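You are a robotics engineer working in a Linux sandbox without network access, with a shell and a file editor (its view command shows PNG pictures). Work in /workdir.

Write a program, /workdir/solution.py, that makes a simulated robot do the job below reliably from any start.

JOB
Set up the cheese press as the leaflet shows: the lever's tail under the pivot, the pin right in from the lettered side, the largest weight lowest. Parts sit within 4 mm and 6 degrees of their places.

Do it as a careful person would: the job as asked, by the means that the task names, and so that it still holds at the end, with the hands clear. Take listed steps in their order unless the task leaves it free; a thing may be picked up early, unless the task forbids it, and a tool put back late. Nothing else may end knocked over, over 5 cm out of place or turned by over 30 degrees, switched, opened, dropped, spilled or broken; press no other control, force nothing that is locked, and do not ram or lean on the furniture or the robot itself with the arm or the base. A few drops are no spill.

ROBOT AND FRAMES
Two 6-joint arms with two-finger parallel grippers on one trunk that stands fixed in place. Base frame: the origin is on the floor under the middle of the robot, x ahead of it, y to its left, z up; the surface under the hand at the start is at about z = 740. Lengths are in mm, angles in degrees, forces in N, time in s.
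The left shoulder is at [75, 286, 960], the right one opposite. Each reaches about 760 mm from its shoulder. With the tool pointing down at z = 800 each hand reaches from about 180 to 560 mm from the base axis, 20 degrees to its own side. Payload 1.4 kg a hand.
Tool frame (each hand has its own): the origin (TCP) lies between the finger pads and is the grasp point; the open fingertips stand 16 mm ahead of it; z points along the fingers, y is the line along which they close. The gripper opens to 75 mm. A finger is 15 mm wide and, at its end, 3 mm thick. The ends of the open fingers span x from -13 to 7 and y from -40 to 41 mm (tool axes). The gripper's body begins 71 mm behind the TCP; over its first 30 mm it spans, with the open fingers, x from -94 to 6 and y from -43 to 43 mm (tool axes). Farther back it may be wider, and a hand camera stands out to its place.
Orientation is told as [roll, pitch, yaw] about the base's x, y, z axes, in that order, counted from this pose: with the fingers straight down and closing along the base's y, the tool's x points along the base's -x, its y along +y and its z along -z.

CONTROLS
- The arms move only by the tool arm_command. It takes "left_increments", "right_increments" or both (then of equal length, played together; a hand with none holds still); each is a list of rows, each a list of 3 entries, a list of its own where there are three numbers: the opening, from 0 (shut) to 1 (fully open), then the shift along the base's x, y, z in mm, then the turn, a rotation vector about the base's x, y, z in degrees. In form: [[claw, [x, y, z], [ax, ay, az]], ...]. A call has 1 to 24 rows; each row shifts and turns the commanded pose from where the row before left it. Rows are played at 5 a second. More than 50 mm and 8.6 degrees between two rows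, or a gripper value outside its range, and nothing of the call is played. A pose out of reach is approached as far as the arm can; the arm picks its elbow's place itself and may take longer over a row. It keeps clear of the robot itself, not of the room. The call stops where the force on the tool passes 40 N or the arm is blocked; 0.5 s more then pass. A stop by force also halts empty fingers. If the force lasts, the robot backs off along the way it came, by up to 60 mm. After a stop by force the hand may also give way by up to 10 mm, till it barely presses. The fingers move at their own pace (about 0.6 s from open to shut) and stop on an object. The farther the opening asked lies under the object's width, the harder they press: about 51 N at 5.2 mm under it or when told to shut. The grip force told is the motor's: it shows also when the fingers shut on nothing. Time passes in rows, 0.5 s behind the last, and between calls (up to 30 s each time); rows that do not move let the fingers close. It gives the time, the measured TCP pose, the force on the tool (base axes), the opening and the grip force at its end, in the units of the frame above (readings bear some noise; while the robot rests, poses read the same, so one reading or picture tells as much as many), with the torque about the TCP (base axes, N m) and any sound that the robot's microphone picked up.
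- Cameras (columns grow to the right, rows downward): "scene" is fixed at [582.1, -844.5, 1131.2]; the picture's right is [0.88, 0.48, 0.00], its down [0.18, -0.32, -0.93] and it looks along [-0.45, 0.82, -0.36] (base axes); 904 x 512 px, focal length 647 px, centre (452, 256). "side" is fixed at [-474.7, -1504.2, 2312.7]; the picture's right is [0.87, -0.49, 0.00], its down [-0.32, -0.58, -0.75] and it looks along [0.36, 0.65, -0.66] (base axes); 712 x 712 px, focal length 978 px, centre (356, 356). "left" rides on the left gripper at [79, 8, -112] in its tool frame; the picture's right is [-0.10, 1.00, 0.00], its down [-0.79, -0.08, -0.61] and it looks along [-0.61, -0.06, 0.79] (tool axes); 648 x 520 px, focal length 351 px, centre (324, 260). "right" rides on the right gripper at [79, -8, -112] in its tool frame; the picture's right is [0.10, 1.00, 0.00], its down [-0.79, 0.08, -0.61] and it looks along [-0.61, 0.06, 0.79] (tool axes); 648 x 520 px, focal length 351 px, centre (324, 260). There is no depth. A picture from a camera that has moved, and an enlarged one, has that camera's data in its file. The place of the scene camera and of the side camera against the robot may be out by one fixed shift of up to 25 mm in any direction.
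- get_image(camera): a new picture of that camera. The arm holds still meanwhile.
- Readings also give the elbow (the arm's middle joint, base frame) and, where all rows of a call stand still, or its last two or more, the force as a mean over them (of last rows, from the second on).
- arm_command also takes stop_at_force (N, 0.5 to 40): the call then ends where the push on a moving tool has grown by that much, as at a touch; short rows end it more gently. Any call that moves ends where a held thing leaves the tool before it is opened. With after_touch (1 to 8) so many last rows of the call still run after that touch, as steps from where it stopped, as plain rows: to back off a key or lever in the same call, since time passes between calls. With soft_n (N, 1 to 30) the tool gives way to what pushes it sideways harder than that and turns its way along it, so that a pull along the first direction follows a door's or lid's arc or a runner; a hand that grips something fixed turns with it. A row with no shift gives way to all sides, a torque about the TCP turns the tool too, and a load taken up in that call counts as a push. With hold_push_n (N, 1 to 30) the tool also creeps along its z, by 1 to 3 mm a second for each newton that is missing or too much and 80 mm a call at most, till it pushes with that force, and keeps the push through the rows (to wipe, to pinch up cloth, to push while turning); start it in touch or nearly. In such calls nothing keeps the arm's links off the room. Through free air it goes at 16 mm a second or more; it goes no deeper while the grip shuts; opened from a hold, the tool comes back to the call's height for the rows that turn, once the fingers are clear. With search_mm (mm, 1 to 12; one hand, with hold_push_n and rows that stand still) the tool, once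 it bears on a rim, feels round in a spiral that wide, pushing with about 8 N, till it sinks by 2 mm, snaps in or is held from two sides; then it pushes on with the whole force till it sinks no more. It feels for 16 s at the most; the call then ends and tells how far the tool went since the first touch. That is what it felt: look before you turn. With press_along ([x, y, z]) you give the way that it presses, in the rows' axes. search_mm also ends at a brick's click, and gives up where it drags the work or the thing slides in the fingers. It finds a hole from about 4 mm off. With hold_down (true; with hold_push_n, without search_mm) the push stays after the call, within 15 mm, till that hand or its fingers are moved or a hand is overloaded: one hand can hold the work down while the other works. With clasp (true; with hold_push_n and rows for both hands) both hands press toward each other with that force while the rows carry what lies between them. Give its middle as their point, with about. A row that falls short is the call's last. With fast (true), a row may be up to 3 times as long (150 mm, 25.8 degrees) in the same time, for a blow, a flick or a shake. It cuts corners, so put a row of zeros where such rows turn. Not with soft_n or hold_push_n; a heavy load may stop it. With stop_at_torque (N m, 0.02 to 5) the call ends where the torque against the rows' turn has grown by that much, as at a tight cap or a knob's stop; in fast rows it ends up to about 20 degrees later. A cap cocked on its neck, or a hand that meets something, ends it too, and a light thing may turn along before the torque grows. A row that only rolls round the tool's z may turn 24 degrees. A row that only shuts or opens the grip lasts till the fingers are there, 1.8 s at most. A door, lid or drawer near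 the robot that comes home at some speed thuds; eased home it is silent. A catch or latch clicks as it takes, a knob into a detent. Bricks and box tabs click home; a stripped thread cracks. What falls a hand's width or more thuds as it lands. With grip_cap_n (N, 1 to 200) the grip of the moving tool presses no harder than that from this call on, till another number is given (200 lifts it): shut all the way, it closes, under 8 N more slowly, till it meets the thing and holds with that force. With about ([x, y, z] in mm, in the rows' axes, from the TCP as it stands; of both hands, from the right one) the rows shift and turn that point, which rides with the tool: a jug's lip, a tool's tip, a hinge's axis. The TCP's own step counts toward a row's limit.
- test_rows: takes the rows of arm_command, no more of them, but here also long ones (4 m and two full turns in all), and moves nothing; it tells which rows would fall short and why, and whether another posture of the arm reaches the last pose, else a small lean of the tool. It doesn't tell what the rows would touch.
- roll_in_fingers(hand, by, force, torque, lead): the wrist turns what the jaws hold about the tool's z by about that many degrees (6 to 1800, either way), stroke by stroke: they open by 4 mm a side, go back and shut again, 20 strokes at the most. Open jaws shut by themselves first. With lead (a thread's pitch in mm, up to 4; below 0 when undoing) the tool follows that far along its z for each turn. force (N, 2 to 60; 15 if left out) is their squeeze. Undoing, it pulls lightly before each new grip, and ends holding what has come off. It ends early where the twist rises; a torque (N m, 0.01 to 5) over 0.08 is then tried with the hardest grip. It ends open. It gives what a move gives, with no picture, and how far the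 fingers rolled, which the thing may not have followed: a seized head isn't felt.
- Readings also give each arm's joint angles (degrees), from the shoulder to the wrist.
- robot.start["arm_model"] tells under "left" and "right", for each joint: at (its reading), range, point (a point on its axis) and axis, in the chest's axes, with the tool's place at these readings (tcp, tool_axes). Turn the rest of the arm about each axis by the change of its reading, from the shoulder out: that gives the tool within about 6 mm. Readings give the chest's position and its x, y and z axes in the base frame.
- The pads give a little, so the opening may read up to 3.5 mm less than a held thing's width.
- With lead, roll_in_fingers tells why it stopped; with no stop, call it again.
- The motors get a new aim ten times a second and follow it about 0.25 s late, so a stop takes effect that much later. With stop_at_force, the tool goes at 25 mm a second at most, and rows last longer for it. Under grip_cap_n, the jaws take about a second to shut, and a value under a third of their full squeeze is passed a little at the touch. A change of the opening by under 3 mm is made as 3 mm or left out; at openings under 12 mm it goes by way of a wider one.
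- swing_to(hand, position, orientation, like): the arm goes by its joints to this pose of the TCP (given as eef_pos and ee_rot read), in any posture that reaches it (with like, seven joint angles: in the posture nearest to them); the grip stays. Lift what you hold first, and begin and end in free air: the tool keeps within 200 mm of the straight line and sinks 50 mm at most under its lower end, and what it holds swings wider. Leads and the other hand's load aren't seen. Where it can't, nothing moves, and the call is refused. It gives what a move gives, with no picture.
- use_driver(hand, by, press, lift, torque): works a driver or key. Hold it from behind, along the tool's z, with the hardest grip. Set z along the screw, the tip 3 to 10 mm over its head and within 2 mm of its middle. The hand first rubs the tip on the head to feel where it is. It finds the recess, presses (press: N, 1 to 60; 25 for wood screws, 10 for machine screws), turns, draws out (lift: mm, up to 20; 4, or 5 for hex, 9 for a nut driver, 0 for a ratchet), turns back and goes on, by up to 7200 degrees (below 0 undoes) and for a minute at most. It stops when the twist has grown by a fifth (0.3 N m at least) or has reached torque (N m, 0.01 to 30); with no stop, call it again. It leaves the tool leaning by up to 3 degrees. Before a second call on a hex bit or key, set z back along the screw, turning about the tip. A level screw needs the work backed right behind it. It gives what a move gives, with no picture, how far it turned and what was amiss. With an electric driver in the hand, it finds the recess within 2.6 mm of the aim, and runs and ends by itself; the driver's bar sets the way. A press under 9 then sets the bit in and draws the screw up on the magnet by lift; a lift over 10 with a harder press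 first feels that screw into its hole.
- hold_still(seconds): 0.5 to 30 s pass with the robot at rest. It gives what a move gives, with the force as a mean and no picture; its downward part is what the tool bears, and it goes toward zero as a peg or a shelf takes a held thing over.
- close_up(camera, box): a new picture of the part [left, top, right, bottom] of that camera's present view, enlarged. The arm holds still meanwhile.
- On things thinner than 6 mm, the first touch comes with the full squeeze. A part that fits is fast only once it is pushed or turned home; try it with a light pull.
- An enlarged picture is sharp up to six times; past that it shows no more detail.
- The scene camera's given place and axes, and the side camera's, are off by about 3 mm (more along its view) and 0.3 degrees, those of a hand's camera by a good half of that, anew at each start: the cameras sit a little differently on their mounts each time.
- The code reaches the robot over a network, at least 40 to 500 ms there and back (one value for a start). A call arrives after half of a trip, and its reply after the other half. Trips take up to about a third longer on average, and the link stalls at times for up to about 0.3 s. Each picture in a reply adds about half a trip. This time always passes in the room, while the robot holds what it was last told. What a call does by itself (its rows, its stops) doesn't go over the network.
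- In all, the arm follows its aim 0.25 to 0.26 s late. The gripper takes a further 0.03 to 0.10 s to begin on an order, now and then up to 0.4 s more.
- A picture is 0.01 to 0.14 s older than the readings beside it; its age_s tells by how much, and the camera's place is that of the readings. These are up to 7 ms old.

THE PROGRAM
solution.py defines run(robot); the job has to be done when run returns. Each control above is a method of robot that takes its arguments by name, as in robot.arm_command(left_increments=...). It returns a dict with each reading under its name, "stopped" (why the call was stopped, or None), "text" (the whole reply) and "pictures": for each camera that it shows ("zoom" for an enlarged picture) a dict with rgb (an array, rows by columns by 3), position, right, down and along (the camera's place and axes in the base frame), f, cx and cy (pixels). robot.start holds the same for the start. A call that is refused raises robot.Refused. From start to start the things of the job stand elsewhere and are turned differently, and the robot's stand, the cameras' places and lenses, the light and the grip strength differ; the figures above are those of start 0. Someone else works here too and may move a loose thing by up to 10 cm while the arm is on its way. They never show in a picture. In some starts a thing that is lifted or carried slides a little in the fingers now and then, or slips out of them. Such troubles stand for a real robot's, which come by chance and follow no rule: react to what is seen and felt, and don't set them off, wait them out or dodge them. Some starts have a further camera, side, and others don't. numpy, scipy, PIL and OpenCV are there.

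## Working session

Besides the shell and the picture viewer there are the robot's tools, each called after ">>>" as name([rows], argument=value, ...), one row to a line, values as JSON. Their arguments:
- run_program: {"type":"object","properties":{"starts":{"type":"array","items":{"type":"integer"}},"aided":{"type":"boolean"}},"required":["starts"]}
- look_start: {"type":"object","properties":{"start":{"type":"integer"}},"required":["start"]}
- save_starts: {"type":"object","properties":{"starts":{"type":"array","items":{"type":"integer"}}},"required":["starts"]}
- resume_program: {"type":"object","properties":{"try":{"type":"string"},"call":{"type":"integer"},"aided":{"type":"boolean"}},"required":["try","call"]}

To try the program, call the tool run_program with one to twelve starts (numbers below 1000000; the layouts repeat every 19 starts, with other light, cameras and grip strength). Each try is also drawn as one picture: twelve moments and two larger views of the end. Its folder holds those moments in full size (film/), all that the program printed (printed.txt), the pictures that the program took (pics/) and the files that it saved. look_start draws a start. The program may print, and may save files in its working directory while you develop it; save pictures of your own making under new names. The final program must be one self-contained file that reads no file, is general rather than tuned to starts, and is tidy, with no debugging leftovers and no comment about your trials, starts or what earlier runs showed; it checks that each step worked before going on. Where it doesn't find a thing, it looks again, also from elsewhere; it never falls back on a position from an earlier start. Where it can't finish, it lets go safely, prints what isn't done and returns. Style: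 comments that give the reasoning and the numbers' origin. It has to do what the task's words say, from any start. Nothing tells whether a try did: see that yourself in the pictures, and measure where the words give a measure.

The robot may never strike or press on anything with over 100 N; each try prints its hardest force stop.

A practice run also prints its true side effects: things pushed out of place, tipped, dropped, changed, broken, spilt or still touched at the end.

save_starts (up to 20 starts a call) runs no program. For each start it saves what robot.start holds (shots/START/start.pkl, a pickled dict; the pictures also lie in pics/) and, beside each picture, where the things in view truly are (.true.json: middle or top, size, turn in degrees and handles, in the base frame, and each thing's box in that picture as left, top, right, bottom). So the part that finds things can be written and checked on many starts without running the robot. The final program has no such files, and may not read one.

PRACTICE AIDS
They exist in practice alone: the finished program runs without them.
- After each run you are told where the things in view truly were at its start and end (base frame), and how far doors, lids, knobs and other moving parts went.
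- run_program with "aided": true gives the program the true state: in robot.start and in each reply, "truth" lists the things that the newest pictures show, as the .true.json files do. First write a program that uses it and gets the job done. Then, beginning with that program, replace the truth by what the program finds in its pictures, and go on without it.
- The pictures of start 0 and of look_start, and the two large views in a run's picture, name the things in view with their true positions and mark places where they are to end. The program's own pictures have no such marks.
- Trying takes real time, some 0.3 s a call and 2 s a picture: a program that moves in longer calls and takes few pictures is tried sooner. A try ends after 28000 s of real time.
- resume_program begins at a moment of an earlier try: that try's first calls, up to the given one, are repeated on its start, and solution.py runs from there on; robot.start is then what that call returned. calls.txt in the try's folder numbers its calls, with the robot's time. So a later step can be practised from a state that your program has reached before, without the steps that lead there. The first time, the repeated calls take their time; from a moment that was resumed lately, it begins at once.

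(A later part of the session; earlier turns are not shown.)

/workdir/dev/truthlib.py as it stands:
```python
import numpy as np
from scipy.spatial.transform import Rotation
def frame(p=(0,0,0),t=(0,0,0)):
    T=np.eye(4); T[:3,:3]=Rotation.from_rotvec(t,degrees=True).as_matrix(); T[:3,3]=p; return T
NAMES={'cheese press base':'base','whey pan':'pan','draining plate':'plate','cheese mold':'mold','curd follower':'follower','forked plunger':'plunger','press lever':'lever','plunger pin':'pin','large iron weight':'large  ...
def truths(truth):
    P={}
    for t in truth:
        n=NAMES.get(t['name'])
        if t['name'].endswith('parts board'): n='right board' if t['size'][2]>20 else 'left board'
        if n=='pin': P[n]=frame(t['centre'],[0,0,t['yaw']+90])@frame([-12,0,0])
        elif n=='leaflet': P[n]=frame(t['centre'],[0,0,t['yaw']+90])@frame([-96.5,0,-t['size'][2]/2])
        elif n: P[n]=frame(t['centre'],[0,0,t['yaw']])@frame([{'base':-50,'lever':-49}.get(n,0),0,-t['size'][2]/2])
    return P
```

```bash
cd /workdir; cat src/f_world.py src/i_arm.py
```

```text
# ------------------------------------------------------------------------------- finding and tracking

class World(Belief):
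    """Finds the things in pictures and follows them."""
    GOOD = 0.5      # true fits mostly have a quality over 0.6, chance fits under 0.4
    SURE = 0.35     # the worth of one very good fit of a whole thing, or of two fair ones

    def solids(self, view, skip):
        """All that may stand in the way, in camera axes."""
        camera = inv(self.pose(view.camera))
        solids = [(SHAPES[name], camera @ self.pose(name), 0.5) for name in self.things() if name != skip]
        for hand in HANDS:
            joints, opening = self.posture[hand]
            solids.append((Balls(self.chains[hand].balls(joints)), camera, 5))
            if hand != skip:
                solids.append((hand_shape(opening), camera @ self.pose(hand), 1 if hand in view.camera else 4))
        return solids + [(TRUNK, camera @ self.chest, 3)]

    def fit(self, view, name):
        pose, rows = self.relative(name, view.camera)
        cov = rows @ self.cov @ rows.T + spread(0.5, 0.4)
        return Fit(view, name, pose, cov, self.solids(view, name))

    def study(self, view, lost=()):
        """Correct the belief from a picture; gives the fits of all things that should show in it.

        The plainest things go first: they correct the camera and so narrow the search for the rest.
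        """
        self.assume(view.posture)
        camera = inv(self.pose(view.camera))
        lengths = {name: Outline(view, SHAPES[name], camera @ self.pose(name), self.solids(view, name), 60).length
                   for name in self.things() if name not in lost}
        names = [name for name in sorted(lengths, key=lengths.get, reverse=True) if lengths[name] > Fit.LEAST]
        fits = {}
        for name in names + names:
            if name not in fits or not fits[name].taken and any(fit.taken for fit in fits.values()):
                fits[name] = fit = self.fit(view, name)
                fit.taken = fit.quality > self.GOOD and self.observe(fit)
        return fits

    def floor(self, points):
        """Height of what lies under these points: table, parts board or the press's board."""
        heights = np.full(points.shape[:-1], TABLE)
        for name, (x0, x1, y, z) in FLOORS.items():
            if name in self.mean:
                local = apply(inv(self.pose(name)), points)
                heights[(local[..., 0] > x0) & (local[..., 0] < x1) & (abs(local[..., 1]) < y)] = TABLE + z
        return heights

    def uncovered(self, view, name, height):
        """1 where the picture shows the level at this height, 0 where something known is in the way."""
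        camera = self.pose(view.camera)
        pixels = np.stack(np.meshgrid(*(np.arange(2, size, 5) for size in view.size)), -1)
        rays = np.dstack([(pixels - view.centre) / view.focal, np.ones(pixels.shape[:2])])
        depths = (camera[2, 3] - height) / np.maximum(-rays @ camera[2, :3], 0.05)
        covered = hidden((rays * depths[..., None]).reshape(-1, 3), np.zeros(3), self.solids(view, name))
        return cv2.resize(np.float32(~covered).reshape(depths.shape), tuple(view.size))

    def candidates(self, view, name, search):
        """Sweep the thing over a part of the table; gives the few poses that the picture supports best."""
        shape, camera, rests = SHAPES[name], inv(self.pose(view.camera)), search.rests
        step = np.clip(shape.radius / 11, 2.5, 14)
        grid = np.meshgrid(*(spaced(a, b, step) for a, b in zip(*search.area)), TABLE + search.level)
        places = np.stack(grid, -1).reshape(-1, 3)
        height = TABLE + search.level + apply(rests[0], shape.paint)[:, 2].mean()
        if name not in (*FLOORS, 'leaflet'):
            places[:, 2], height = np.maximum(places[:, 2], self.floor(places)), height + 12
        mask = self.uncovered(view, name, height)
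        tint, found = np.dstack([view.colour(name) * mask, mask]), []
        around = np.vstack([circle(r * shape.radius, 0, 0.7 * shape.radius) for r in (0.2, 0.7)]) + Z * 10
        places = places[sum(view.read(tint, view.project(apply(camera, places + side))[:, None])[:, 0, 0] for side in around) > 0]
        if not len(places):
            return [], step
        origins, cells = apply(camera, places), places[:, :2] // max(120, 1.5 * shape.radius) @ [1, 100]
        for rest in rests:
            turned = frame(turn=camera[:3, :3]) @ rest
            skin = origins[:, None] + apply(turned, thinned(shape.paint, 24))
            coloured, seen = view.read(tint, view.project(skin)).mean(1).T
            likely = (seen > 0.25) & (coloured > 0.5 * seen)
            for cell in np.unique(cells[likely]):
                chosen = np.flatnonzero((cells == cell) & likely)
                middle = origins[chosen[norm(origins[chosen] - origins[chosen].mean(0)).argmin()]]
                outline = Outline(view, shape, frame(middle) @ turned, count=120)
                if outline.length > Fit.LEAST:
                    pixels = view.project(origins[chosen, None] + outline.points - middle)
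                    scores = outline.edge_score(pixels, 0.7 * step * view.focal / norm(middle), mask)
                    scores = scores * np.sqrt(outline.share) + 0.3 * coloured[chosen] / seen[chosen]
                    found += [(scores[i], frame(places[chosen[i]]) @ rest) for i in np.argsort(-scores)[:3]]
        poses = []
        for _, pose in sorted(found, key=lambda entry: -entry[0])[:150]:
            corners = thinned(shape.paint, 8)
            if all(norm(apply(pose, corners) - apply(other, corners)).mean() > 3 * step for other in poses):
                poses.append(pose)
        if name == 'lever':     # whose bar looks the same either way round
            poses[4:4] = [hinge(apply(pose, 49 * X + 12 * Z), Z, 180) @ pose for pose in poses[:4]]
        return poses[:8 if name == 'lever' else 5], step

    def find(self, name, views, searches, least=0.0, sweeps=None):
        """Search the pictures (or so many of them) for a thing, and enter it where all agree best, if well enough."""
        best, winner, posture = None, None, self.posture
        for search, view in ((search, view) for search in searches for view in views[:sweeps]):
            # Other ways of lying are tried only while there is doubt, other pictures until there is none.
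            if best and least > self.SURE * (2 if search is winner else 1):
                break
            self.assume(view.posture)
            poses, step = self.candidates(view, name, search)
            for pose in poses:
                twin, (height, tilt) = self.copy(), search.doubt
                twin.set(name, pose, spread([100, 100, height], [tilt, tilt, 8]))
                # Where it lies in the picture is known to a step, however far off the camera may be.
                twin.constrain(name, view.camera, twin.relative(name, view.camera)[0], [step, step, 3 * step], 90)
                merit = twin.support(view, name, 0.3, first=True)
                if merit > 0:
                    merit += sum(twin.support(other, name, 0.15) for other in views if other is not view)
                # A search with more freedom always fits a little better, so it has to do clearly better.
                if merit > least * (1.4 if best and search is not winner else 1):
                    best, least, winner = twin, merit, search
        if best:
            vars(self).update(vars(best))
        self.assume(posture)
        return best is not None

    def support(self, view, name, least, first=False):
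        """Take in what a picture shows of one thing, if at least this share of it; gives how much that is worth.

        A bad fit counts against the thing, but only by half, since something unknown may be in the way.
        """
        self.assume(view.posture)
        fit = self.fit(view, name)
        worth = (fit.quality - self.GOOD) * fit.share
        if worth <= 0:
            return worth / 2 if fit.quality else 0
        return worth if fit.share > least and (not first or fit.telling()) and self.observe(fit) else 0


# Poses in which a thing may rest, the standard deviations of its height and tilt from them, the corners of
# the area to sweep, and the height over the table of what it rests on, if that is no board.
Search = namedtuple('Search', 'rests doubt area level')
EVERYWHERE = ((120, -640), (760, 640))
# By how much a tall part falls over, and about which axes: all the way, or until something props it up.
# The plunger's stem may also jam askew in the mouth of a ring, leaning any way.
FALLS = {'mold': {90: [X]}, 'lever': dict.fromkeys((84, 60, 36), [X, -X]),
         'plunger': {**dict.fromkeys((90, 72, 108), [X, Y]), **dict.fromkeys((22, 40), [X, X + Y, Y, Y - X])}}


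def rests(name, tips=(0 * X,), step=None):
    """The thing tipped by each of these turns and set on a floor, at yaws that move its rim by a search step."""
    shape, upright = SHAPES[name], not np.any(tips)
    period = 360 if not upright else 1 if name in ROUND else 180 if name == 'plunger' or 'board' in name else 360
    yaws = np.arange(0, period, step or np.clip(600 / shape.radius, 3, 10))
    poses = [spin(yaw) @ frame(turn=tip) for tip in tips for yaw in yaws]
    return [raised(pose, -apply(pose, shape.skin)[:, 2].min()) for pose in poses]


def searches(name, doubt=(2, 2), area=EVERYWHERE, level=0):
    """The ways in which a thing may lie, the likeliest first: on its foot, fallen over, or propped up."""
    found = [Search(rests(name), doubt, area, level)]
    for angle, axes in FALLS.get(name, {}).items():
        found.append(Search(rests(name, angle * unit(np.array(axes))), np.hypot(doubt, (4, 6)), area, level))
    if name in ROUND:
        found.append(Search(rests(name, [12 * X, 24 * X, 36 * X], 30), np.hypot(doubt, (6, 7)), area, level))
    return found


# ------------------------------------------------------------------------------------------ motion

class Arm:
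    """Moves one arm.

    The tool rests some millimetres off its aim and strays by about half a millimetre with each move.
    So every move is a change from the present readings, and a fine one is repeated until it is good.
    """
    QUICK, GENTLE = 34.0, 6.0   # greatest steps of a row, in mm; 5.5 mm count as a degree, as in a row's limits

    def __init__(self, robot, world, hand):
        self.robot, self.world, self.hand = robot, world, hand
        self.opening = 75.0     # what the fingers are told
        self.gripped = 0.0      # what they read when they took hold of a part
        self.force = ORIGIN     # on the tool, as last read

    def gap(self):
        return self.world.posture[self.hand][1]

    def holds(self):
        """Whether the fingers still stand about as far apart as when they took hold."""
        return self.gap() > 0.8 * self.gripped - 1.5

    def send(self, steps, **options):
        rows = [[self.opening / 75, step[:3].tolist(), step[3:].tolist()] for step in np.array(steps)]
        try:
            reply = self.robot.arm_command(**{self.hand + '_increments': rows}, **options)
        except self.robot.Refused as refusal:
            raise Failure(f'the {self.hand} arm refuses to move ({refusal})')
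        short = any('out of reach' in key for key in reply)
        if short:
            self.recall(reply)
        self.world.assume(self.world.posture_of(reply))
        self.force = np.array(reply[self.hand + '_wrist_force'])
        if short or reply['stopped']:
            raise Failure(f"the {self.hand} arm stopped short ({reply['stopped'] or 'out of reach'})")
        if not self.holds():
            raise Failure(f'the {self.hand} hand has lost its hold')

    def recall(self, reply):
        """Bring an aim that is out of reach back to the tool; otherwise each later call would end at its first row."""
        place, turn, joints = (list(reply[self.hand + key]) for key in ('_eef_pos', '_ee_rot', '_joint angles'))
        try:
            reply.update(self.robot.swing_to(hand=self.hand, position=place, orientation=turn, like=joints))
        except self.robot.Refused as refusal:
            print(f'The {self.hand} arm stays at its limit: {refusal}')

    def follow(self, legs, pace):
        """Go along lines of joint readings, easing in and out of each, and let the arm come to rest."""
        def steps_of(joints):
            tools = self.world.chains[self.hand].tool(joints)
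            return np.array([difference(a, b) for a, b in zip(tools, tools[1:])])

        calls = [[]]
        for leg in legs:
            steps = steps_of(leg)
            rows = np.pi / 2 * len(steps) * max(norm(steps[:, :3]).max(), 5.5 * norm(steps[:, 3:]).max()) / pace
            pieces = int(rows // 19) + 1    # a call has 24 rows at the most
            eased = (1 - np.cos(np.linspace(0, np.pi, int(rows / pieces) + 3))) / 2
            for piece in range(pieces if rows > 0.01 else 0):
                shares = (piece + eased) / pieces * len(steps)
                if len(calls[-1]) + len(eased) > 22:
                    calls.append([])
                calls[-1].extend(steps_of(np.transpose([np.interp(shares, range(len(leg)), joint) for joint in leg.T])))
        calls[-1].extend(np.zeros((2, 6)))
        for steps in calls:
            self.send(steps)

    def travel(self, way):
        self.follow([np.linspace(a, b, 5) for a, b in zip(way, way[1:])], self.QUICK)

    def glide(self, tool):
        """Move the tool gently in a straight line, as far as the joints allow."""
        chain = self.world.chains[self.hand]
        line = np.array([between(self.world.pose(self.hand), tool, share) for share in np.linspace(0, 1, 7)])
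        self.follow([self.world.joints_for(self.hand, line)[0].clip(chain.low + 1, chain.high - 1)], self.GENTLE)

    def lower(self):
        """Go straight down until what is held touches something."""
        with suppress(Failure):
            self.send([np.r_[-15 * Z, ORIGIN]] * 24, stop_at_force=10)

    def grip(self, opening):
        """Move the fingers; gives the opening that they come to."""
        self.opening, self.gripped = opening, 0.0
        self.send(np.zeros((4, 6)))
        return self.gap()
```

```bash
cd /workdir; cat dev/hooks.py; grep -n "PRINT" runs/038_start3057/log.txt | head -30; grep -n "PRINT" runs/038_start2014/log.txt; head -c 3000 runs/038_start3057/log.txt
```

```text
# ---- development hooks (not part of the final program)
import pickle as _pk, time as _tm, sys as _sy
_sy.path.insert(0, '/workdir/dev')
from truthlib import truths as _truths
np.set_printoptions(suppress=True, precision=1, linewidth=200)
_LIMIT, _SECONDS = 260, 5000
_LOG = open('log.txt', 'w'); _REC = open('rec.pkl', 'wb'); _T0 = _tm.time(); _S = {'t': 0, 'n': 0, 'truth': {}, 'pic': None, 'calls': 0}
def _log(*a): print('%4.0f %5.1f c%d' % (_tm.time() - _T0, _S['t'], _S['calls']), *a, file=_LOG, flush=True)
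def _rec(*a): _pk.dump(a, _REC); _REC.flush()
class _Robot:
    def __init__(s, r, start=None): s.r = r; s.start = start or r.start; s.Refused = r.Refused; _rec('start', {k: v for k, v in s.start.items()})
    def __getattr__(s, k):
        def call(**kw):
            rep = getattr(s.r, k)(**kw); _S['t'] = rep.get('t', _S['t']); _S['calls'] += 1
            if 'truth' in rep: _S['truth'].update(_truths(rep['truth']))
            if rep.get('pictures'):
                p = dict(list(rep['pictures'].values())[0]); p['rgb'] = cv2.imencode('.png', p['rgb'])[1]; _S['n'] += 1
                _rec('pic', _S['n'], kw, p, dict(_S['truth']))
            else:
                _rec('call', k, kw, {a: b for a, b in rep.items() if a not in ('pictures', 'truth')})
                if rep['stopped'] or any('out of reach' in a for a in rep): _log('STOP', rep['stopped'], [(a, rep[a]) for a in rep if 'reach' in a or 'eef_pos' in a or 'wrist_force' in a])
            _S['rep'] = rep if not rep.get('pictures') else _S.get('rep')
            return rep
        return call
def _state(w): return {k: getattr(w, k) for k in ('mean', 'parent', 'slot', 'cov', 'posture')}
def _wrap(cls, name, before=None, after=None):
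    f = getattr(cls, name)
    def g(s, *a, **k):
        x = before(s, *a, **k) if before else None
        try: r = f(s, *a, **k)
        except Failure as e: _log('FAIL in', name, e); raise
        if after: after(s, r, x, *a, **k)
        return r
    setattr(cls, name, g)
def _short(n): return n.split()[0][:5] + ('B' if 'board' in n else '')
def _fits(r): return ' '.join(f"{_short(n)}:{f.quality:.2f}{'' if f.taken else '!'}" for n, f in r.items())
_wrap(Job, 'look', lambda s, *a: _rec('state', _S['n'] + 1, _state(s.world), a), lambda s, r, x, *a: _log('look#%d' % _S['n'], s.hand[0], _fits(r)))
_wrap(Job, 'zoom', lambda s, *a: _rec('state', _S['n'] + 1, _state(s.world), a), lambda s, r, x, *a: _log('zoom#%d' % _S['n'], a[0][0], _fits(r)))
_wrap(Job, 'glance', None, lambda s, r, x, n: _log('   glanced', _vs(s, n)))
_wrap(Job, 'seen', None, lambda s, r, x, fits, n, *a: None if n in fits and fits[n].taken else _log('   wide', n, '%.1f' % np.sqrt(a[0][0, 0] if a else 36), r))
def _vs(s, name):
    T = _S['truth']
    if name not in T or 'base' not in T or 'base' not in s.world.mean: return ''
    t, e = (inv(T['base']) @ T[name])[:3, 3] - [0, 0, .5], s.world.relative(name, 'base')[0][:3, 3]
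    return 'true %s est-true %s' % (t, e - t)
def _after_step(s, r, x, name, stop, **k):
    _S['steps'] = _S.get('steps', 0) + 1
    if _S['steps'] > _LIMIT or _tm.time() - _T0 > _SECONDS: raise SystemError('dev limit')
    _log('   step', 'b' if 'least' in k else 'T' if stop.tight else 'f', 'was', x[:3], 'miss', s.miss(name, stop), 'ex %.1f' % s.excess(name, stop), 'lead', s.lead, _vs(s, name), 'F', _S['rep'].get(s.hand + '_wrist_force'))
_wrap(Job, 'step', lambda s, name, stop, **k: s.miss(name, stop), _after_step)
_wrap(Arm, 'grip', None, lambda s, r, x, o: _log(' grip', o, '->', r))
_wrap(Planner, 'choose', None, lambda s, p, x, n, *a, **k: _log('PLAN', n, p.hand, 'cost %.1f' % p.cost, 'home' if p.home else 'down %s' % p.pose[:3, 3], 'pad', apply(p.grip.pose, PAD), 'lean %.0f' % np.degrees(np.arcsin(-p.grip.pose[2, 0]))))
_wrap(Planner, 'way', None, None)
_wrap(World, 'find', None, lambda s, r, x, n, *a, **k: _log('find', n, r, (s.pose(n)[:3, 3], 'tilt %.0f' % tilt_of(s.pose(n))) if r else '', _S['truth'][n][:3, 3] if n in _S['truth'] else ''))
_wrap(Job, 'take', lambda s, n, **k: _log('== take', n), None)
_wrap(Job, 'locate', lambda s, n, **k: _log('== locate', n), None)
_wrap(Job, 'back_off', None, None)
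_wrap(Job, 'push_on', lambda s, n: _log('== push', n, s.station(n)), lambda s, r, x, n: _log('   LEFT', n, _vs(s, n)))
_wrap(Job, 'retreat', lambda s, n, r, *a: _log('   retreat', *a), None)
_wrap(Job, 'undone', None, lambda s, r, x: [_log('FINAL', n, _vs(s, n)) for n in s.done] + [_log('UNDONE', r)])
_wrap(Job, 'bring', lambda s, n, **k: _log('== bring', n), lambda s, r, x, n, **k: _log('   LEFT', n, _vs(s, n)))
_wrap(Job, 'accept', lambda s, n: _log('   HOME', n, _vs(s, n), 'turn', rotvec(s.world.relative(n, 'base')[0])), None)
_run = run
def run(robot):
    try: _run(_Robot(robot))
    except Exception:
        import traceback; _log('CRASH', traceback.format_exc()); print('CRASH')
    finally: _log('END')

def _restore(robot):
    """dev only: rebuild the Job from an earlier try's record (dev/res.txt lists: run call)"""
    def records(run):
        out = []
        with open(f'/workdir/runs/{run}/rec.pkl', 'rb') as f:
            while True:
                try: out.append(_pk.load(f))
                except (EOFError, _pk.UnpicklingError): return out
    best = None
    for line in open('/workdir/dev/res.txt'):
        run, call = line.split()[:2]; call = int(call); R = records(run); start = R[0][1]
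        n = start.get('_calls', 0); state = rep = None; T = {}; pics = start.get('_pics', 0)
        for r in R:
            if r[0] in ('call', 'pic'):
                if n == call: break
                n += 1
                if r[0] == 'call': rep = r[3]
                else: T = r[4]; pics = r[1]
            if r[0] == 'state': state = r[2]
        if state is None: state = next(r[2] for r in R if r[0] == 'state')
        rests = start.get('_rests') or {k: next(r[2] for r in R if r[0] == 'state')['mean'][k] for k in RESTS}
        d = abs(rep['t'] - robot.start.get('t', rep['t'])) + sum(norm(np.subtract(rep[k], robot.start[k])) for k in ('left_eef_pos', 'right_eef_pos'))
        if best is None or d < best[0]: best = d, run, call, start, state, rep, T, pics, rests, line.split()[2:]
    d, run, call, start, state, rep, T, pics, rests, words = best
    now = robot.start; start = dict(start, _calls=call, _pics=pics, _rests=rests); _S.update(calls=call, n=pics, truth=dict(T), rep=rep)
    job = Job(_Robot(robot, start)); w = job.world; job.planner.fixtures += [(RESTS[k], p) for k, p in rests.items()]; vars(w).update(copy.deepcopy(state)); w.assume(w.posture_of(now))
    job.done = list(ORDER[:[n.split()[0] for n in ORDER].index(words[0])])
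    for name in job.done: w.attach(name, SUPPORTS[name])
    job.hand = max(HANDS, key=lambda h: norm(w.pose(h)[:3, 3] - job.lookout(h, *job.PARKING)[:3, 3])); job.parked = HANDS.keys() - {job.hand}
    for h in HANDS: job.arms[h].opening = now[h + '_opening']
    _log('RESUMED', run, call, 'mismatch %.1f' % d, job.hand, job.done)
    return job
def run(robot):
    try:
        if 'arm_model' in robot.start and robot.start['t'] < 1: _run(_Robot(robot))
        else: _go(_restore(robot))
    except Exception:
        import traceback; _log('CRASH', traceback.format_exc()); print('CRASH')
    finally: _log('END')
def _go(job): job.work(); job.withdraw(); print(job.undone())
_fault = fault
def fault(world, name):
    r = _fault(world, name)
    if 0.8 < r < 8:
        stop = route_home(world, name)[-1]; pose = inv(stop.pose @ frame((stop.slack @ abs(stop.out) - 1.3) * stop.out)) @ world.pose(name)
        _log('   fault', name, '%.2f' % r, apply(pose, stop.point) - stop.point, rotvec(pose))
    return r
_print = print
def print(*a, **k):
    if k: return _print(*a, **k)
    _log('PRINT', *a)
    if str(a[0]).startswith(('Not done', 'The cheese', 'CRASH', '[')): _print(*a)
228:1667 512.1 c255 PRINT lever: the lever has slid in the fingers
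290:1940 592.5 c313 PRINT lever: the lever has slid in the fingers
438:2554 821.5 c456 PRINT lever: the lever has slid in the fingers
589:2966 1008.2 c562 PRINT CRASH
123:1162 307.2 c134 PRINT follower: the follower is not where it was
883:4592 1613.7 c860 PRINT small weight: the base has moved
945:4796 1710.9 c903 PRINT The cheese press is set up.
 118  55.9 c25 find mold True (array([ 266.9, -356.6,  745.6]), 'tilt 2') [ 270. -360.  750.]
 123  55.9 c25 find follower True (array([ 382.2, -352.1,  744. ]), 'tilt 1') [ 385. -355.  750.]
 167  55.9 c25 find pan True (array([242.4, 193.7, 743. ]), 'tilt 2') [243. 198. 750.]
 171  55.9 c25 find plate True (array([427.5, 176.5, 745.7]), 'tilt 0') [426. 179. 750.]
 296  55.9 c25 find lever True (array([306.6, 301.5, 744.9]), 'tilt 0') [305.2 304.3 750. ]
 365  55.9 c25 find base True (array([384.6, -46.1, 739.8]), 'tilt 0') [385.5 -46.9 739.5]
 427  55.9 c25 find right board True (array([ 353.2, -404.8,  740.1]), 'tilt 0') [ 355. -405.  740.]
 487  55.9 c25 find left board True (array([346.5, 218.7, 739.9]), 'tilt 0') [349. 215. 740.]
 513  55.9 c25 find leaflet True (array([532.5, -90.6, 740.1]), 'tilt 0') [534.5 -95.3 740.5]
 560  55.9 c25 find large weight True (array([ 332.6, -465.7,  750.8]), 'tilt 0') [ 335. -467.  750.]
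 563  55.9 c25 find medium weight True (array([ 402.5, -465.6,  750.7]), 'tilt 0') [ 405. -467.  750.]
 565  55.9 c25 find small weight True (array([ 462.5, -465.5,  750.6]), 'tilt 0') [ 465. -467.  750.]
 589  55.9 c25 find pin True (array([ 241.6, -465.2,  759. ]), 'tilt 0') [ 245. -467.  759.]
 631  55.9 c25 find plunger True (array([ 467.1, -353.7,  750.7]), 'tilt 0') [ 470. -355.  750.]
 704  55.9 c25 find holder True (array([ 467.3, -353.1,  750.6]), 'tilt 0') 
 727  55.9 c25 == take pan
 734  55.9 c25 PLAN pan left cost 0.1 home pad [ 0.  60.6 14.7] lean 12
 766  90.8 c27 look#10 l pan:0.79 plate:0.75 leftB:0.78 base:0.52 lever:0.77
 772  94.7 c29 look#11 l pan:0.75 plate:0.76 leftB:0.76 lever:0.77
 778  98.0 c31 look#12 l pan:0.77 plate:0.73 leftB:0.75 lever:0.75
 782 100.3 c33 look#13 l pan:0.74 plate:0.75 leftB:0.72 lever:0.76
 787 102.8 c34  grip 0 -> 2.6
 797 106.7 c36 look#14 l pan:0.72 plate:0.77 leftB:0.79 base:0.67
 797 106.7 c36 == bring pan
 797 106.7 c36 PLAN pan left cost 0.0 home pad [-0.3 60.3 14. ] lean 12
 826 122.1 c41 look#15 l pan:0.69 mold:0.72 base:0.91 rightB:0.78 follo:0.75 leafl:0.89 large:0.80
 832 125.5 c43 look#16 l pan:0.72 base:0.81 rightB:0.74 mold:0.66 leafl:0.95
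 838 128.3 c45 look#17 l pan:0.72 base:0.86 rightB:0.79 mold:0.64 leafl:0.96
 838 128.3 c45    step f was [ 2.8 -1.  -8.9] miss [ 0.1  0.4 -0.1  0.2  0.2 -0.2] ex -2.2 lead [-0.4 -0.5 -0.1] true [ 0.2  0.5 43. ] est-true [ 0.1 -0.1 -0.9] F [-0.3, -1.3, 0.9]
 845 130.9 c47 look#18 l pan:0.72 base:0.86 rightB:0.69 leafl:0.95 mold:0.66
 845 130.9 c47    step f was [ 0.2  0.4 -5.1] miss [-0.3  0.5 -0.3  0.2  0.2 -0.3] ex -1.5 lead [-0.2 -0.5 -0.3] true [-0.8  0.7 38. ] est-true [ 0.6 -0.3 -0.6] F [0.7, -0.4, 2.0]
 852 130.9 c48 zoom#19 s pan:0.66 base:0.68 plate:0.73 leftB:0.50! lever:0.86 leafl:0.92
 852 130.9 c48    glanced true [-0.8  0.7 38. ] est-true [ 0.3 -0.7 -0. ]
 860 134.4 c50 look#20 l pan:0.70 base:0.87 rightB:0.71 leafl:0.97 mold:0.66
 860 134.4 c50    step f was [-0.7  0.2 -4.5] miss [-0.   0.4  2.2  0.2  0.4 -0.3]
```

```bash
cd /workdir; cat src/g_press.py
```

```text
# --------------------------------------------------------------------------- grips and places of the parts

ORDER = ('pan', 'plate', 'mold', 'follower', 'plunger', 'lever', 'pin', *WEIGHTS)     # the leaflet's steps
# The stack on the press's axis: what a part sits in, the height of its foot over the table, how deep it
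# goes in, and the gap round it.
STACK = {'pan': ('base', 22, 9, 1.0), 'plate': ('pan', 26.5, 14, 1.5), 'mold': ('plate', 31.6, 15.5, 1.3),
         'follower': ('mold', 76.4, 23.5, 1.0), 'plunger': ('follower', 88.7, 24, 0.5)}
PIVOT = np.array([-83.0, 0, 0])     # under the pivot, in the base's axes
AXIS = np.array([1.0, 0, 0])        # the stack is kept a little away from the post, to which the lever pushes it
HOLE = np.array([0, 0, 62.0])       # the middle of the plunger's holes, in its axes
PIN_HEIGHT = STACK['plunger'][1] + HOLE[2]
PAD = np.array([-2.0, 0, 9])        # the middle of the finger pads, in the tool's axes
TIPS = np.array([[5.3, 0, 15.8], [-5.6, 0, 15.8]])
EYE = np.array([79, 0, -112])       # about where the hand's camera rides, from the task
HOVER = 48.0                        # from so far the fingertips clear the top of any part by 10 mm
# The hand leans outwards to reach far, and inwards to keep its camera off the robot's beam.  Leaning inwards,
# the fingers' backs come low, so between the beam and a neighbour only a few degrees may be free.
LEANS = (-25, -22, -19, -15, 0, 12, 22, 30, 37, 43, 48, 55)

SUPPORTS = {**{name: STACK[name][0] for name in STACK}, 'lever': 'plunger', 'pin': 'plunger', **dict.fromkeys(WEIGHTS, 'lever')}

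Grip = namedtuple('Grip', 'pose width cost firm')   # the tool's pose in the part's axes; firm enough to fit it by?


def pinches(place, closing, width, cost=0.0, leans=LEANS, firm=True):
    """Grips whose fingertips come down to a place: either way round, and leaning more or less to reach far."""
    grips = []
    for y in (closing, -closing):
        for lean in leans:
            axes = np.transpose([np.cross(y, -Z), y, -Z]) @ rot(-lean * Y)
            depth = ((TIPS - PAD) @ axes[2]).min()
            grips.append(Grip(frame(place - depth * Z - axes @ PAD, axes), width, cost + (lean / 40) ** 2, firm))
    return grips


def sighted(name, grips, height):
    """The grips, with a cost where the camera comes so near the part, or so low, that it sees it badly."""
    eyes = np.array([apply(grip.pose, EYE) for grip in grips])
    lacks = np.c_[55 - SHAPES[name].distance(eyes), height - eyes[:, 2]].clip(0)
    return [grip._replace(cost=grip.cost + lack @ lack / 15 ** 2) for grip, lack in zip(grips, lacks)]


# Wide parts are taken by their wall.  The lever balances near x = 55, and the pin must be held far back
# on its head if the fingers are not to meet the plunger first.  Past 37 degrees its head hides its shank.
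GRIPS = {'pan': pinches([0, 60.6, 6.5], Y, 3.2), 'plate': pinches([0, 49.5, 10], Y, 3),
         'mold': pinches([0, 44.85, 52], Y, 3.7), 'follower': pinches([0, 0, 18], Y, 40),
         'plunger': pinches([0, 0, 48], Y, 34) + pinches([0, 0, 40], X, 28, 0.7),
         'lever': [grip for x in range(40, 116, 15)
                   for grip in sighted('lever', pinches([x, 0, 10], Y, 16, ((x - 55) / 35) ** 2), 45)],
         'pin': [grip._replace(firm=abs(grip.pose[2, 0]) < np.sin(np.radians(38))) for x in (-11, -13, -15, -17)
                 for grip in sighted('pin', pinches([x, 0, -6], Y, 20.8, ((x + 11) / 7) ** 2), 72)],
         **{name: pinches([0, 0, 2.5], Y, 2 * radius) for name, radius in WEIGHTS.items()}}
# A part that has fallen over is taken with the hand leaning one way, and stands once it leans the other way.
# The lever then has only its spike to offer.  Where the hand can't lean so, it first moves the part as it lies.
RIGHTING, LYING = (-55, -48, -42, 62, 70), (-120, -105, -90, -75, 80, 92, 105, 120)
GRIPS['mold'] += pinches([0, 44.85, 52], Y, 3.7, 0, RIGHTING)
GRIPS['plunger'] += [grip for leans in (RIGHTING, LYING) for height, closing, width in ((48, Y, 34), (40, X, 28))
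                     for grip in pinches([0, 0, height], closing, width, 0.7 * closing[0], leans, leans is RIGHTING)]
GRIPS['lever'] += pinches([SPIKE, 0, 42], X, 8, 4, (55, *RIGHTING), False)
GRIPS['lever'] += [grip._replace(pose=frame(12 * Z, side * 90 * X) @ grip.pose) for side in (1, -1) for x in (45, 75, 105)
                   for grip in pinches([x, 0, -4], Y, 24, ((x - 55) / 35) ** 2, (-15, 0, 22, 43), False)]
# A pin whose head is hemmed in is moved by its shank, with the fingers' backs turned away from the head.
GRIPS['pin'] += [grip for grip in pinches([18, 0, -6], Y, 6.8, 6, (-29, -22, -15, 0, 22, 37), False) if grip.pose[1, 1] > 0]
# Poses of the tool, in the base's axes, from which its camera looks across the pin at the pin's head.
VANTAGES = pinches([0, -17, PIN_HEIGHT + 65], Y, 20) + pinches([0, -17, PIN_HEIGHT + 65], X, 20, 1, (-15, 0, 12, 22))


def opening_to_take(width):
    return min(75, width + 18)


def opening_to_leave(width):
    """A finger outside the plate's wall has only 4 mm of room in the pan."""
    return min(75, width + (6 if width < 10 else 12))


def backed(tools, distance):
    """Tool poses drawn back from a grip: upwards, as far as the plane between the fingers allows."""
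    y, z = tools[..., :3, 1], tools[..., :3, 2]
    tools = tools.copy()
    tools[..., :3, 3] += distance * unit(Z - y * y[..., 2:] - 0.05 * z)
    return tools


def likenesses(name):
    """Turns after which a part looks the same."""
    if name == 'pin':
        return hinge(np.zeros(3), X, np.arange(0, 360, 60))
    return spin(np.arange(0, 360, 15 if name in ROUND else 180 if name == 'plunger' else 360))


def liberties(name):
    """Turns that do not matter once a part is in its place, and what each costs."""
    if name == 'pin':
        rolls = np.arange(-45, 46, 15)
        return hinge(np.zeros(3), X, rolls), abs(rolls) / 15
    return likenesses(name), np.zeros(len(likenesses(name)))


# A part passes its stops in turn, moving against `out`.  It leaves one when its leading point is within the
# slack along each of the stop's axes.  At a tight stop it may be in touch, and must not be pushed for long.
Stop = namedtuple('Stop', 'pose point out slack tight')
LOOSE = 4.0     # slack in a direction in which the part is guided anyway


def approach(seat, depth, gap, point=ORIGIN, out=Z):
    """Stops on a straight way to the mouth of a hole of this depth, with this gap across.

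    The steps shrink towards the mouth, which gives the arm's error time to die down.
    """
    gate = 0.55 + 0.4 * np.asarray(gap)
    return [Stop(seat @ frame((depth + distance) * out), point, out, np.where(out, along, gate + more), False)
            for distance, more, along in ((20, 7, 8), (11, 2.5, 3), (6, 1, 2.5), (2.5, 0, 1.6))]


def entry(seat, depth, point=ORIGIN, out=Z):
    """Stops within the hole, so close that a jam brings no more than some 20 N; the last lies 1 mm too deep."""
    return [Stop(seat @ frame(distance * out), point, out, np.where(out, 2.4, LOOSE), True)
            for distance in spaced(depth - 6, -1, 9)]


def drawn(place, target, most):
    """The place moved towards a target, by so much at the most."""
    return place + unit(target - place) * min(norm(target - place), most)


def route_stack(world, name):
    """A part goes in on the axis of the one below.  Then it is drawn to the press's, or the gaps would add up."""
    below, height, depth, gap = STACK[name]
    place = world.relative(below, 'base')[0][:3, 3] * [1, 1, 0]
    mouth, inside, seat = (world.pose('base') @ frame(drawn(place, AXIS, most) + Z * height)
                           for most in (0.2 * gap, 2.5, np.inf))
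    last = Stop(seat @ frame(-Z), HOLE * (name == 'plunger'), Z, np.array([1.3, 1.3, 2.4]), True)
    return [*approach(mouth, depth, gap), *entry(inside, depth)[:-1], last]


def spike_seat(world, name):
    """The collar is 26 high, and each weight 14."""
    return world.pose('lever') @ frame([SPIKE, 0, 26 + 14 * list(WEIGHTS).index(name)])


def route_weight(world, name):
    """Once it is on the spike, a weight draws the lever, and with it the whole stack, to the middle of the press."""
    seat, depth = spike_seat(world, name), 48 - 14 * list(WEIGHTS).index(name)
    pull = apply(inv(seat) @ world.pose('base'), AXIS + [SPIKE, 0, PIN_HEIGHT + 62 - depth]) * [1, 1, 0]
    stops = entry(seat @ frame(Z + drawn(ORIGIN, pull, 2.5)), depth - 1)
    if name == 'large weight':
        stops[-2] = stops[-2]._replace(slack=np.array([1.3, 1.3, 2.4]))
    return approach(seat, depth, 2.0) + stops


def fork_of(world):
    """The middle of the plunger's holes as a pose in the base's axes, with x pointing away from the post."""
    plunger = world.relative('plunger', 'base')[0]
    return plunger @ frame(HOLE, 180 * (plunger[0, 0] < 0) * Z)


def trapped(world, name):
    """Whether a part can no longer be lifted out: the lever holds the plunger down, and the pin holds the lever."""
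    return world.parent.get({'plunger': 'lever', 'lever': 'pin'}.get(name)) == 'plunger'


def swung(place):
    """The pose of the lever's hole at this place, with the tail in its slot."""
    return frame(place, angle_about(Z, X, place - PIVOT) * Z)


def route_lever(world, name):
    """The lever drops into the fork with its tail short of the post, and draws the fork to the middle of the press.

    Raised by 7 mm and dipping by 7 degrees, it then slides under the pivot with over 4 mm to spare above and
    below, so it does not drag the plunger along.  At last it levels out with the holes in line.
    A pinned plunger only tilts at first, so the lever has to go past the middle to draw the follower there.
    """
    fork = fork_of(world)
    place = 0.7 * AXIS[0] if trapped(world, name) else np.clip(fork[0, 3], -0.3, 2.6)     # the slot ends at -1
    level = frame([place, 0, PIN_HEIGHT])

    def lever(hole, shift, dip):
        return world.pose('base') @ hole @ frame(shift, -dip * Y) @ frame(-12 * Z)

    above = lever(frame(fork[:3, 3], yaw_of(fork) * Z), [35, 0, 11], 0)
    sinking = [entry(between(above, lever(level, [35, 0, 11], 0), share), 15, -35 * X)[index]
               for index, share in enumerate((0.2, 0.6, 1))]
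    sinking[-1] = sinking[-1]._replace(slack=np.array([LOOSE, 1.0, 2.4]))
    slot, tail, middle = lever(level, [3, 0, 7], 7), np.array([-97, 0, 12]), np.array([70, 0, 12])
    past = np.clip(1.5 * (AXIS - world.relative('follower', 'base')[0][:3, 3]), [-1, -2, 0], [3.5, 2, 0])
    past = level @ swung(past * trapped(world, name))
    return [*approach(above, 15, [8, 0.7, 0], -35 * X), *sinking,
            *approach(slot, 24, [0, 1, 4], tail, X)[2:], *entry(slot, 24, tail, X),
            Stop(lever(past, 2.5 * Z, 2), middle, Z, np.array([0.8, 1.2, 2.0]), False),
            Stop(lever(level, -Z, 0), middle, Z, np.array([1.1, 1.3, 2.4]), True)]


def route_pin(world, name):
    """The pin is aimed at the plunger's hole.

    Inside, the light plunger follows the pin wherever that strays, so the aim then lies half way to where
    the lever's hole is when all stands level.  The head only just meets the fork, which would give way.
    """
    fork, tip = fork_of(world), 42 * X
    place = np.array([np.clip(world.relative('lever', 'base')[0][0, 3], -0.5, 2), fork[1, 3], PIN_HEIGHT])
    mouth, seat = (world.pose('base') @ between(fork, swung(place), share) @ frame(-17 * Y, 90 * Z) for share in (0.2, 0.5))
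    last = Stop(seat @ frame(X), tip, -X, np.array([2.6, LOOSE, LOOSE]), True)
    return [*approach(mouth, 42, 1.5, tip, -X), *entry(seat, 42, tip, -X)[:-1], last]


def route_home(world, name, turn=UPRIGHT):
    """The stops by which a part goes to its place as the press stands now, turned by one of its liberties."""
    route = {'lever': route_lever, 'pin': route_pin}.get(name, route_stack if name in STACK else route_weight)
    return [stop._replace(pose=stop.pose @ turn) for stop in route(world, name)]


def turn_now(world, name):
    """The liberty that is nearest to the way in which a part is turned at present."""
    turns = liberties(name)[0]
    return turns[norm(rotvec(inv(route_home(world, name)[-1].pose @ turns) @ world.pose(name))).argmin()]


def route_down(spot):
    """The stops by which a part is put down in the open."""
    up = spot[2, :3].round()
    return [Stop(raised(spot, height), ORIGIN, up, np.where(up, slack, 8), height < 0)
            for height, slack in ((25, 8), (5, 3), (-1, 2.0))]


def fault(world, name):
    """How far a part is from its place; under 1, it is well within the 4 mm and 6 degrees that the job allows.

    The pin's taper finds the lever's hole from 3 mm off, so lever and plunger must be nearer along the lever.
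    Across it, the spike strays 1.7 times as far as the middle of the lever.  A pinned lever answers for the
    stack too, which nothing else can move any more.
    """
    stop = route_home(world, name)[-1]
    seat = stop.pose @ frame((stop.slack @ abs(stop.out) - 1.3) * stop.out)
    if name in WEIGHTS:
        seat = spike_seat(world, name)
    pose = inv(seat) @ world.pose(name)
    allowed = {'plunger': (1.9, 3, 3), 'lever': (1.7, 1.8, 4), 'pin': (1.8, 3.3, 3.3)}.get(name, (3.3, 3.3, 3))
    shift = (apply(pose, stop.point) - stop.point) / allowed
    axes = [2] if name in ROUND else [0] if name == 'pin' else [0, 2]
    turn = np.degrees(np.arccos(min(1, *abs(pose[axes, axes]))))
    stack = 1.45 * fault(world, 'follower') if name == 'lever' and trapped(world, name) else 0
    return max(norm(shift[:2]), abs(shift[2]), turn / 4.5, stack)
```

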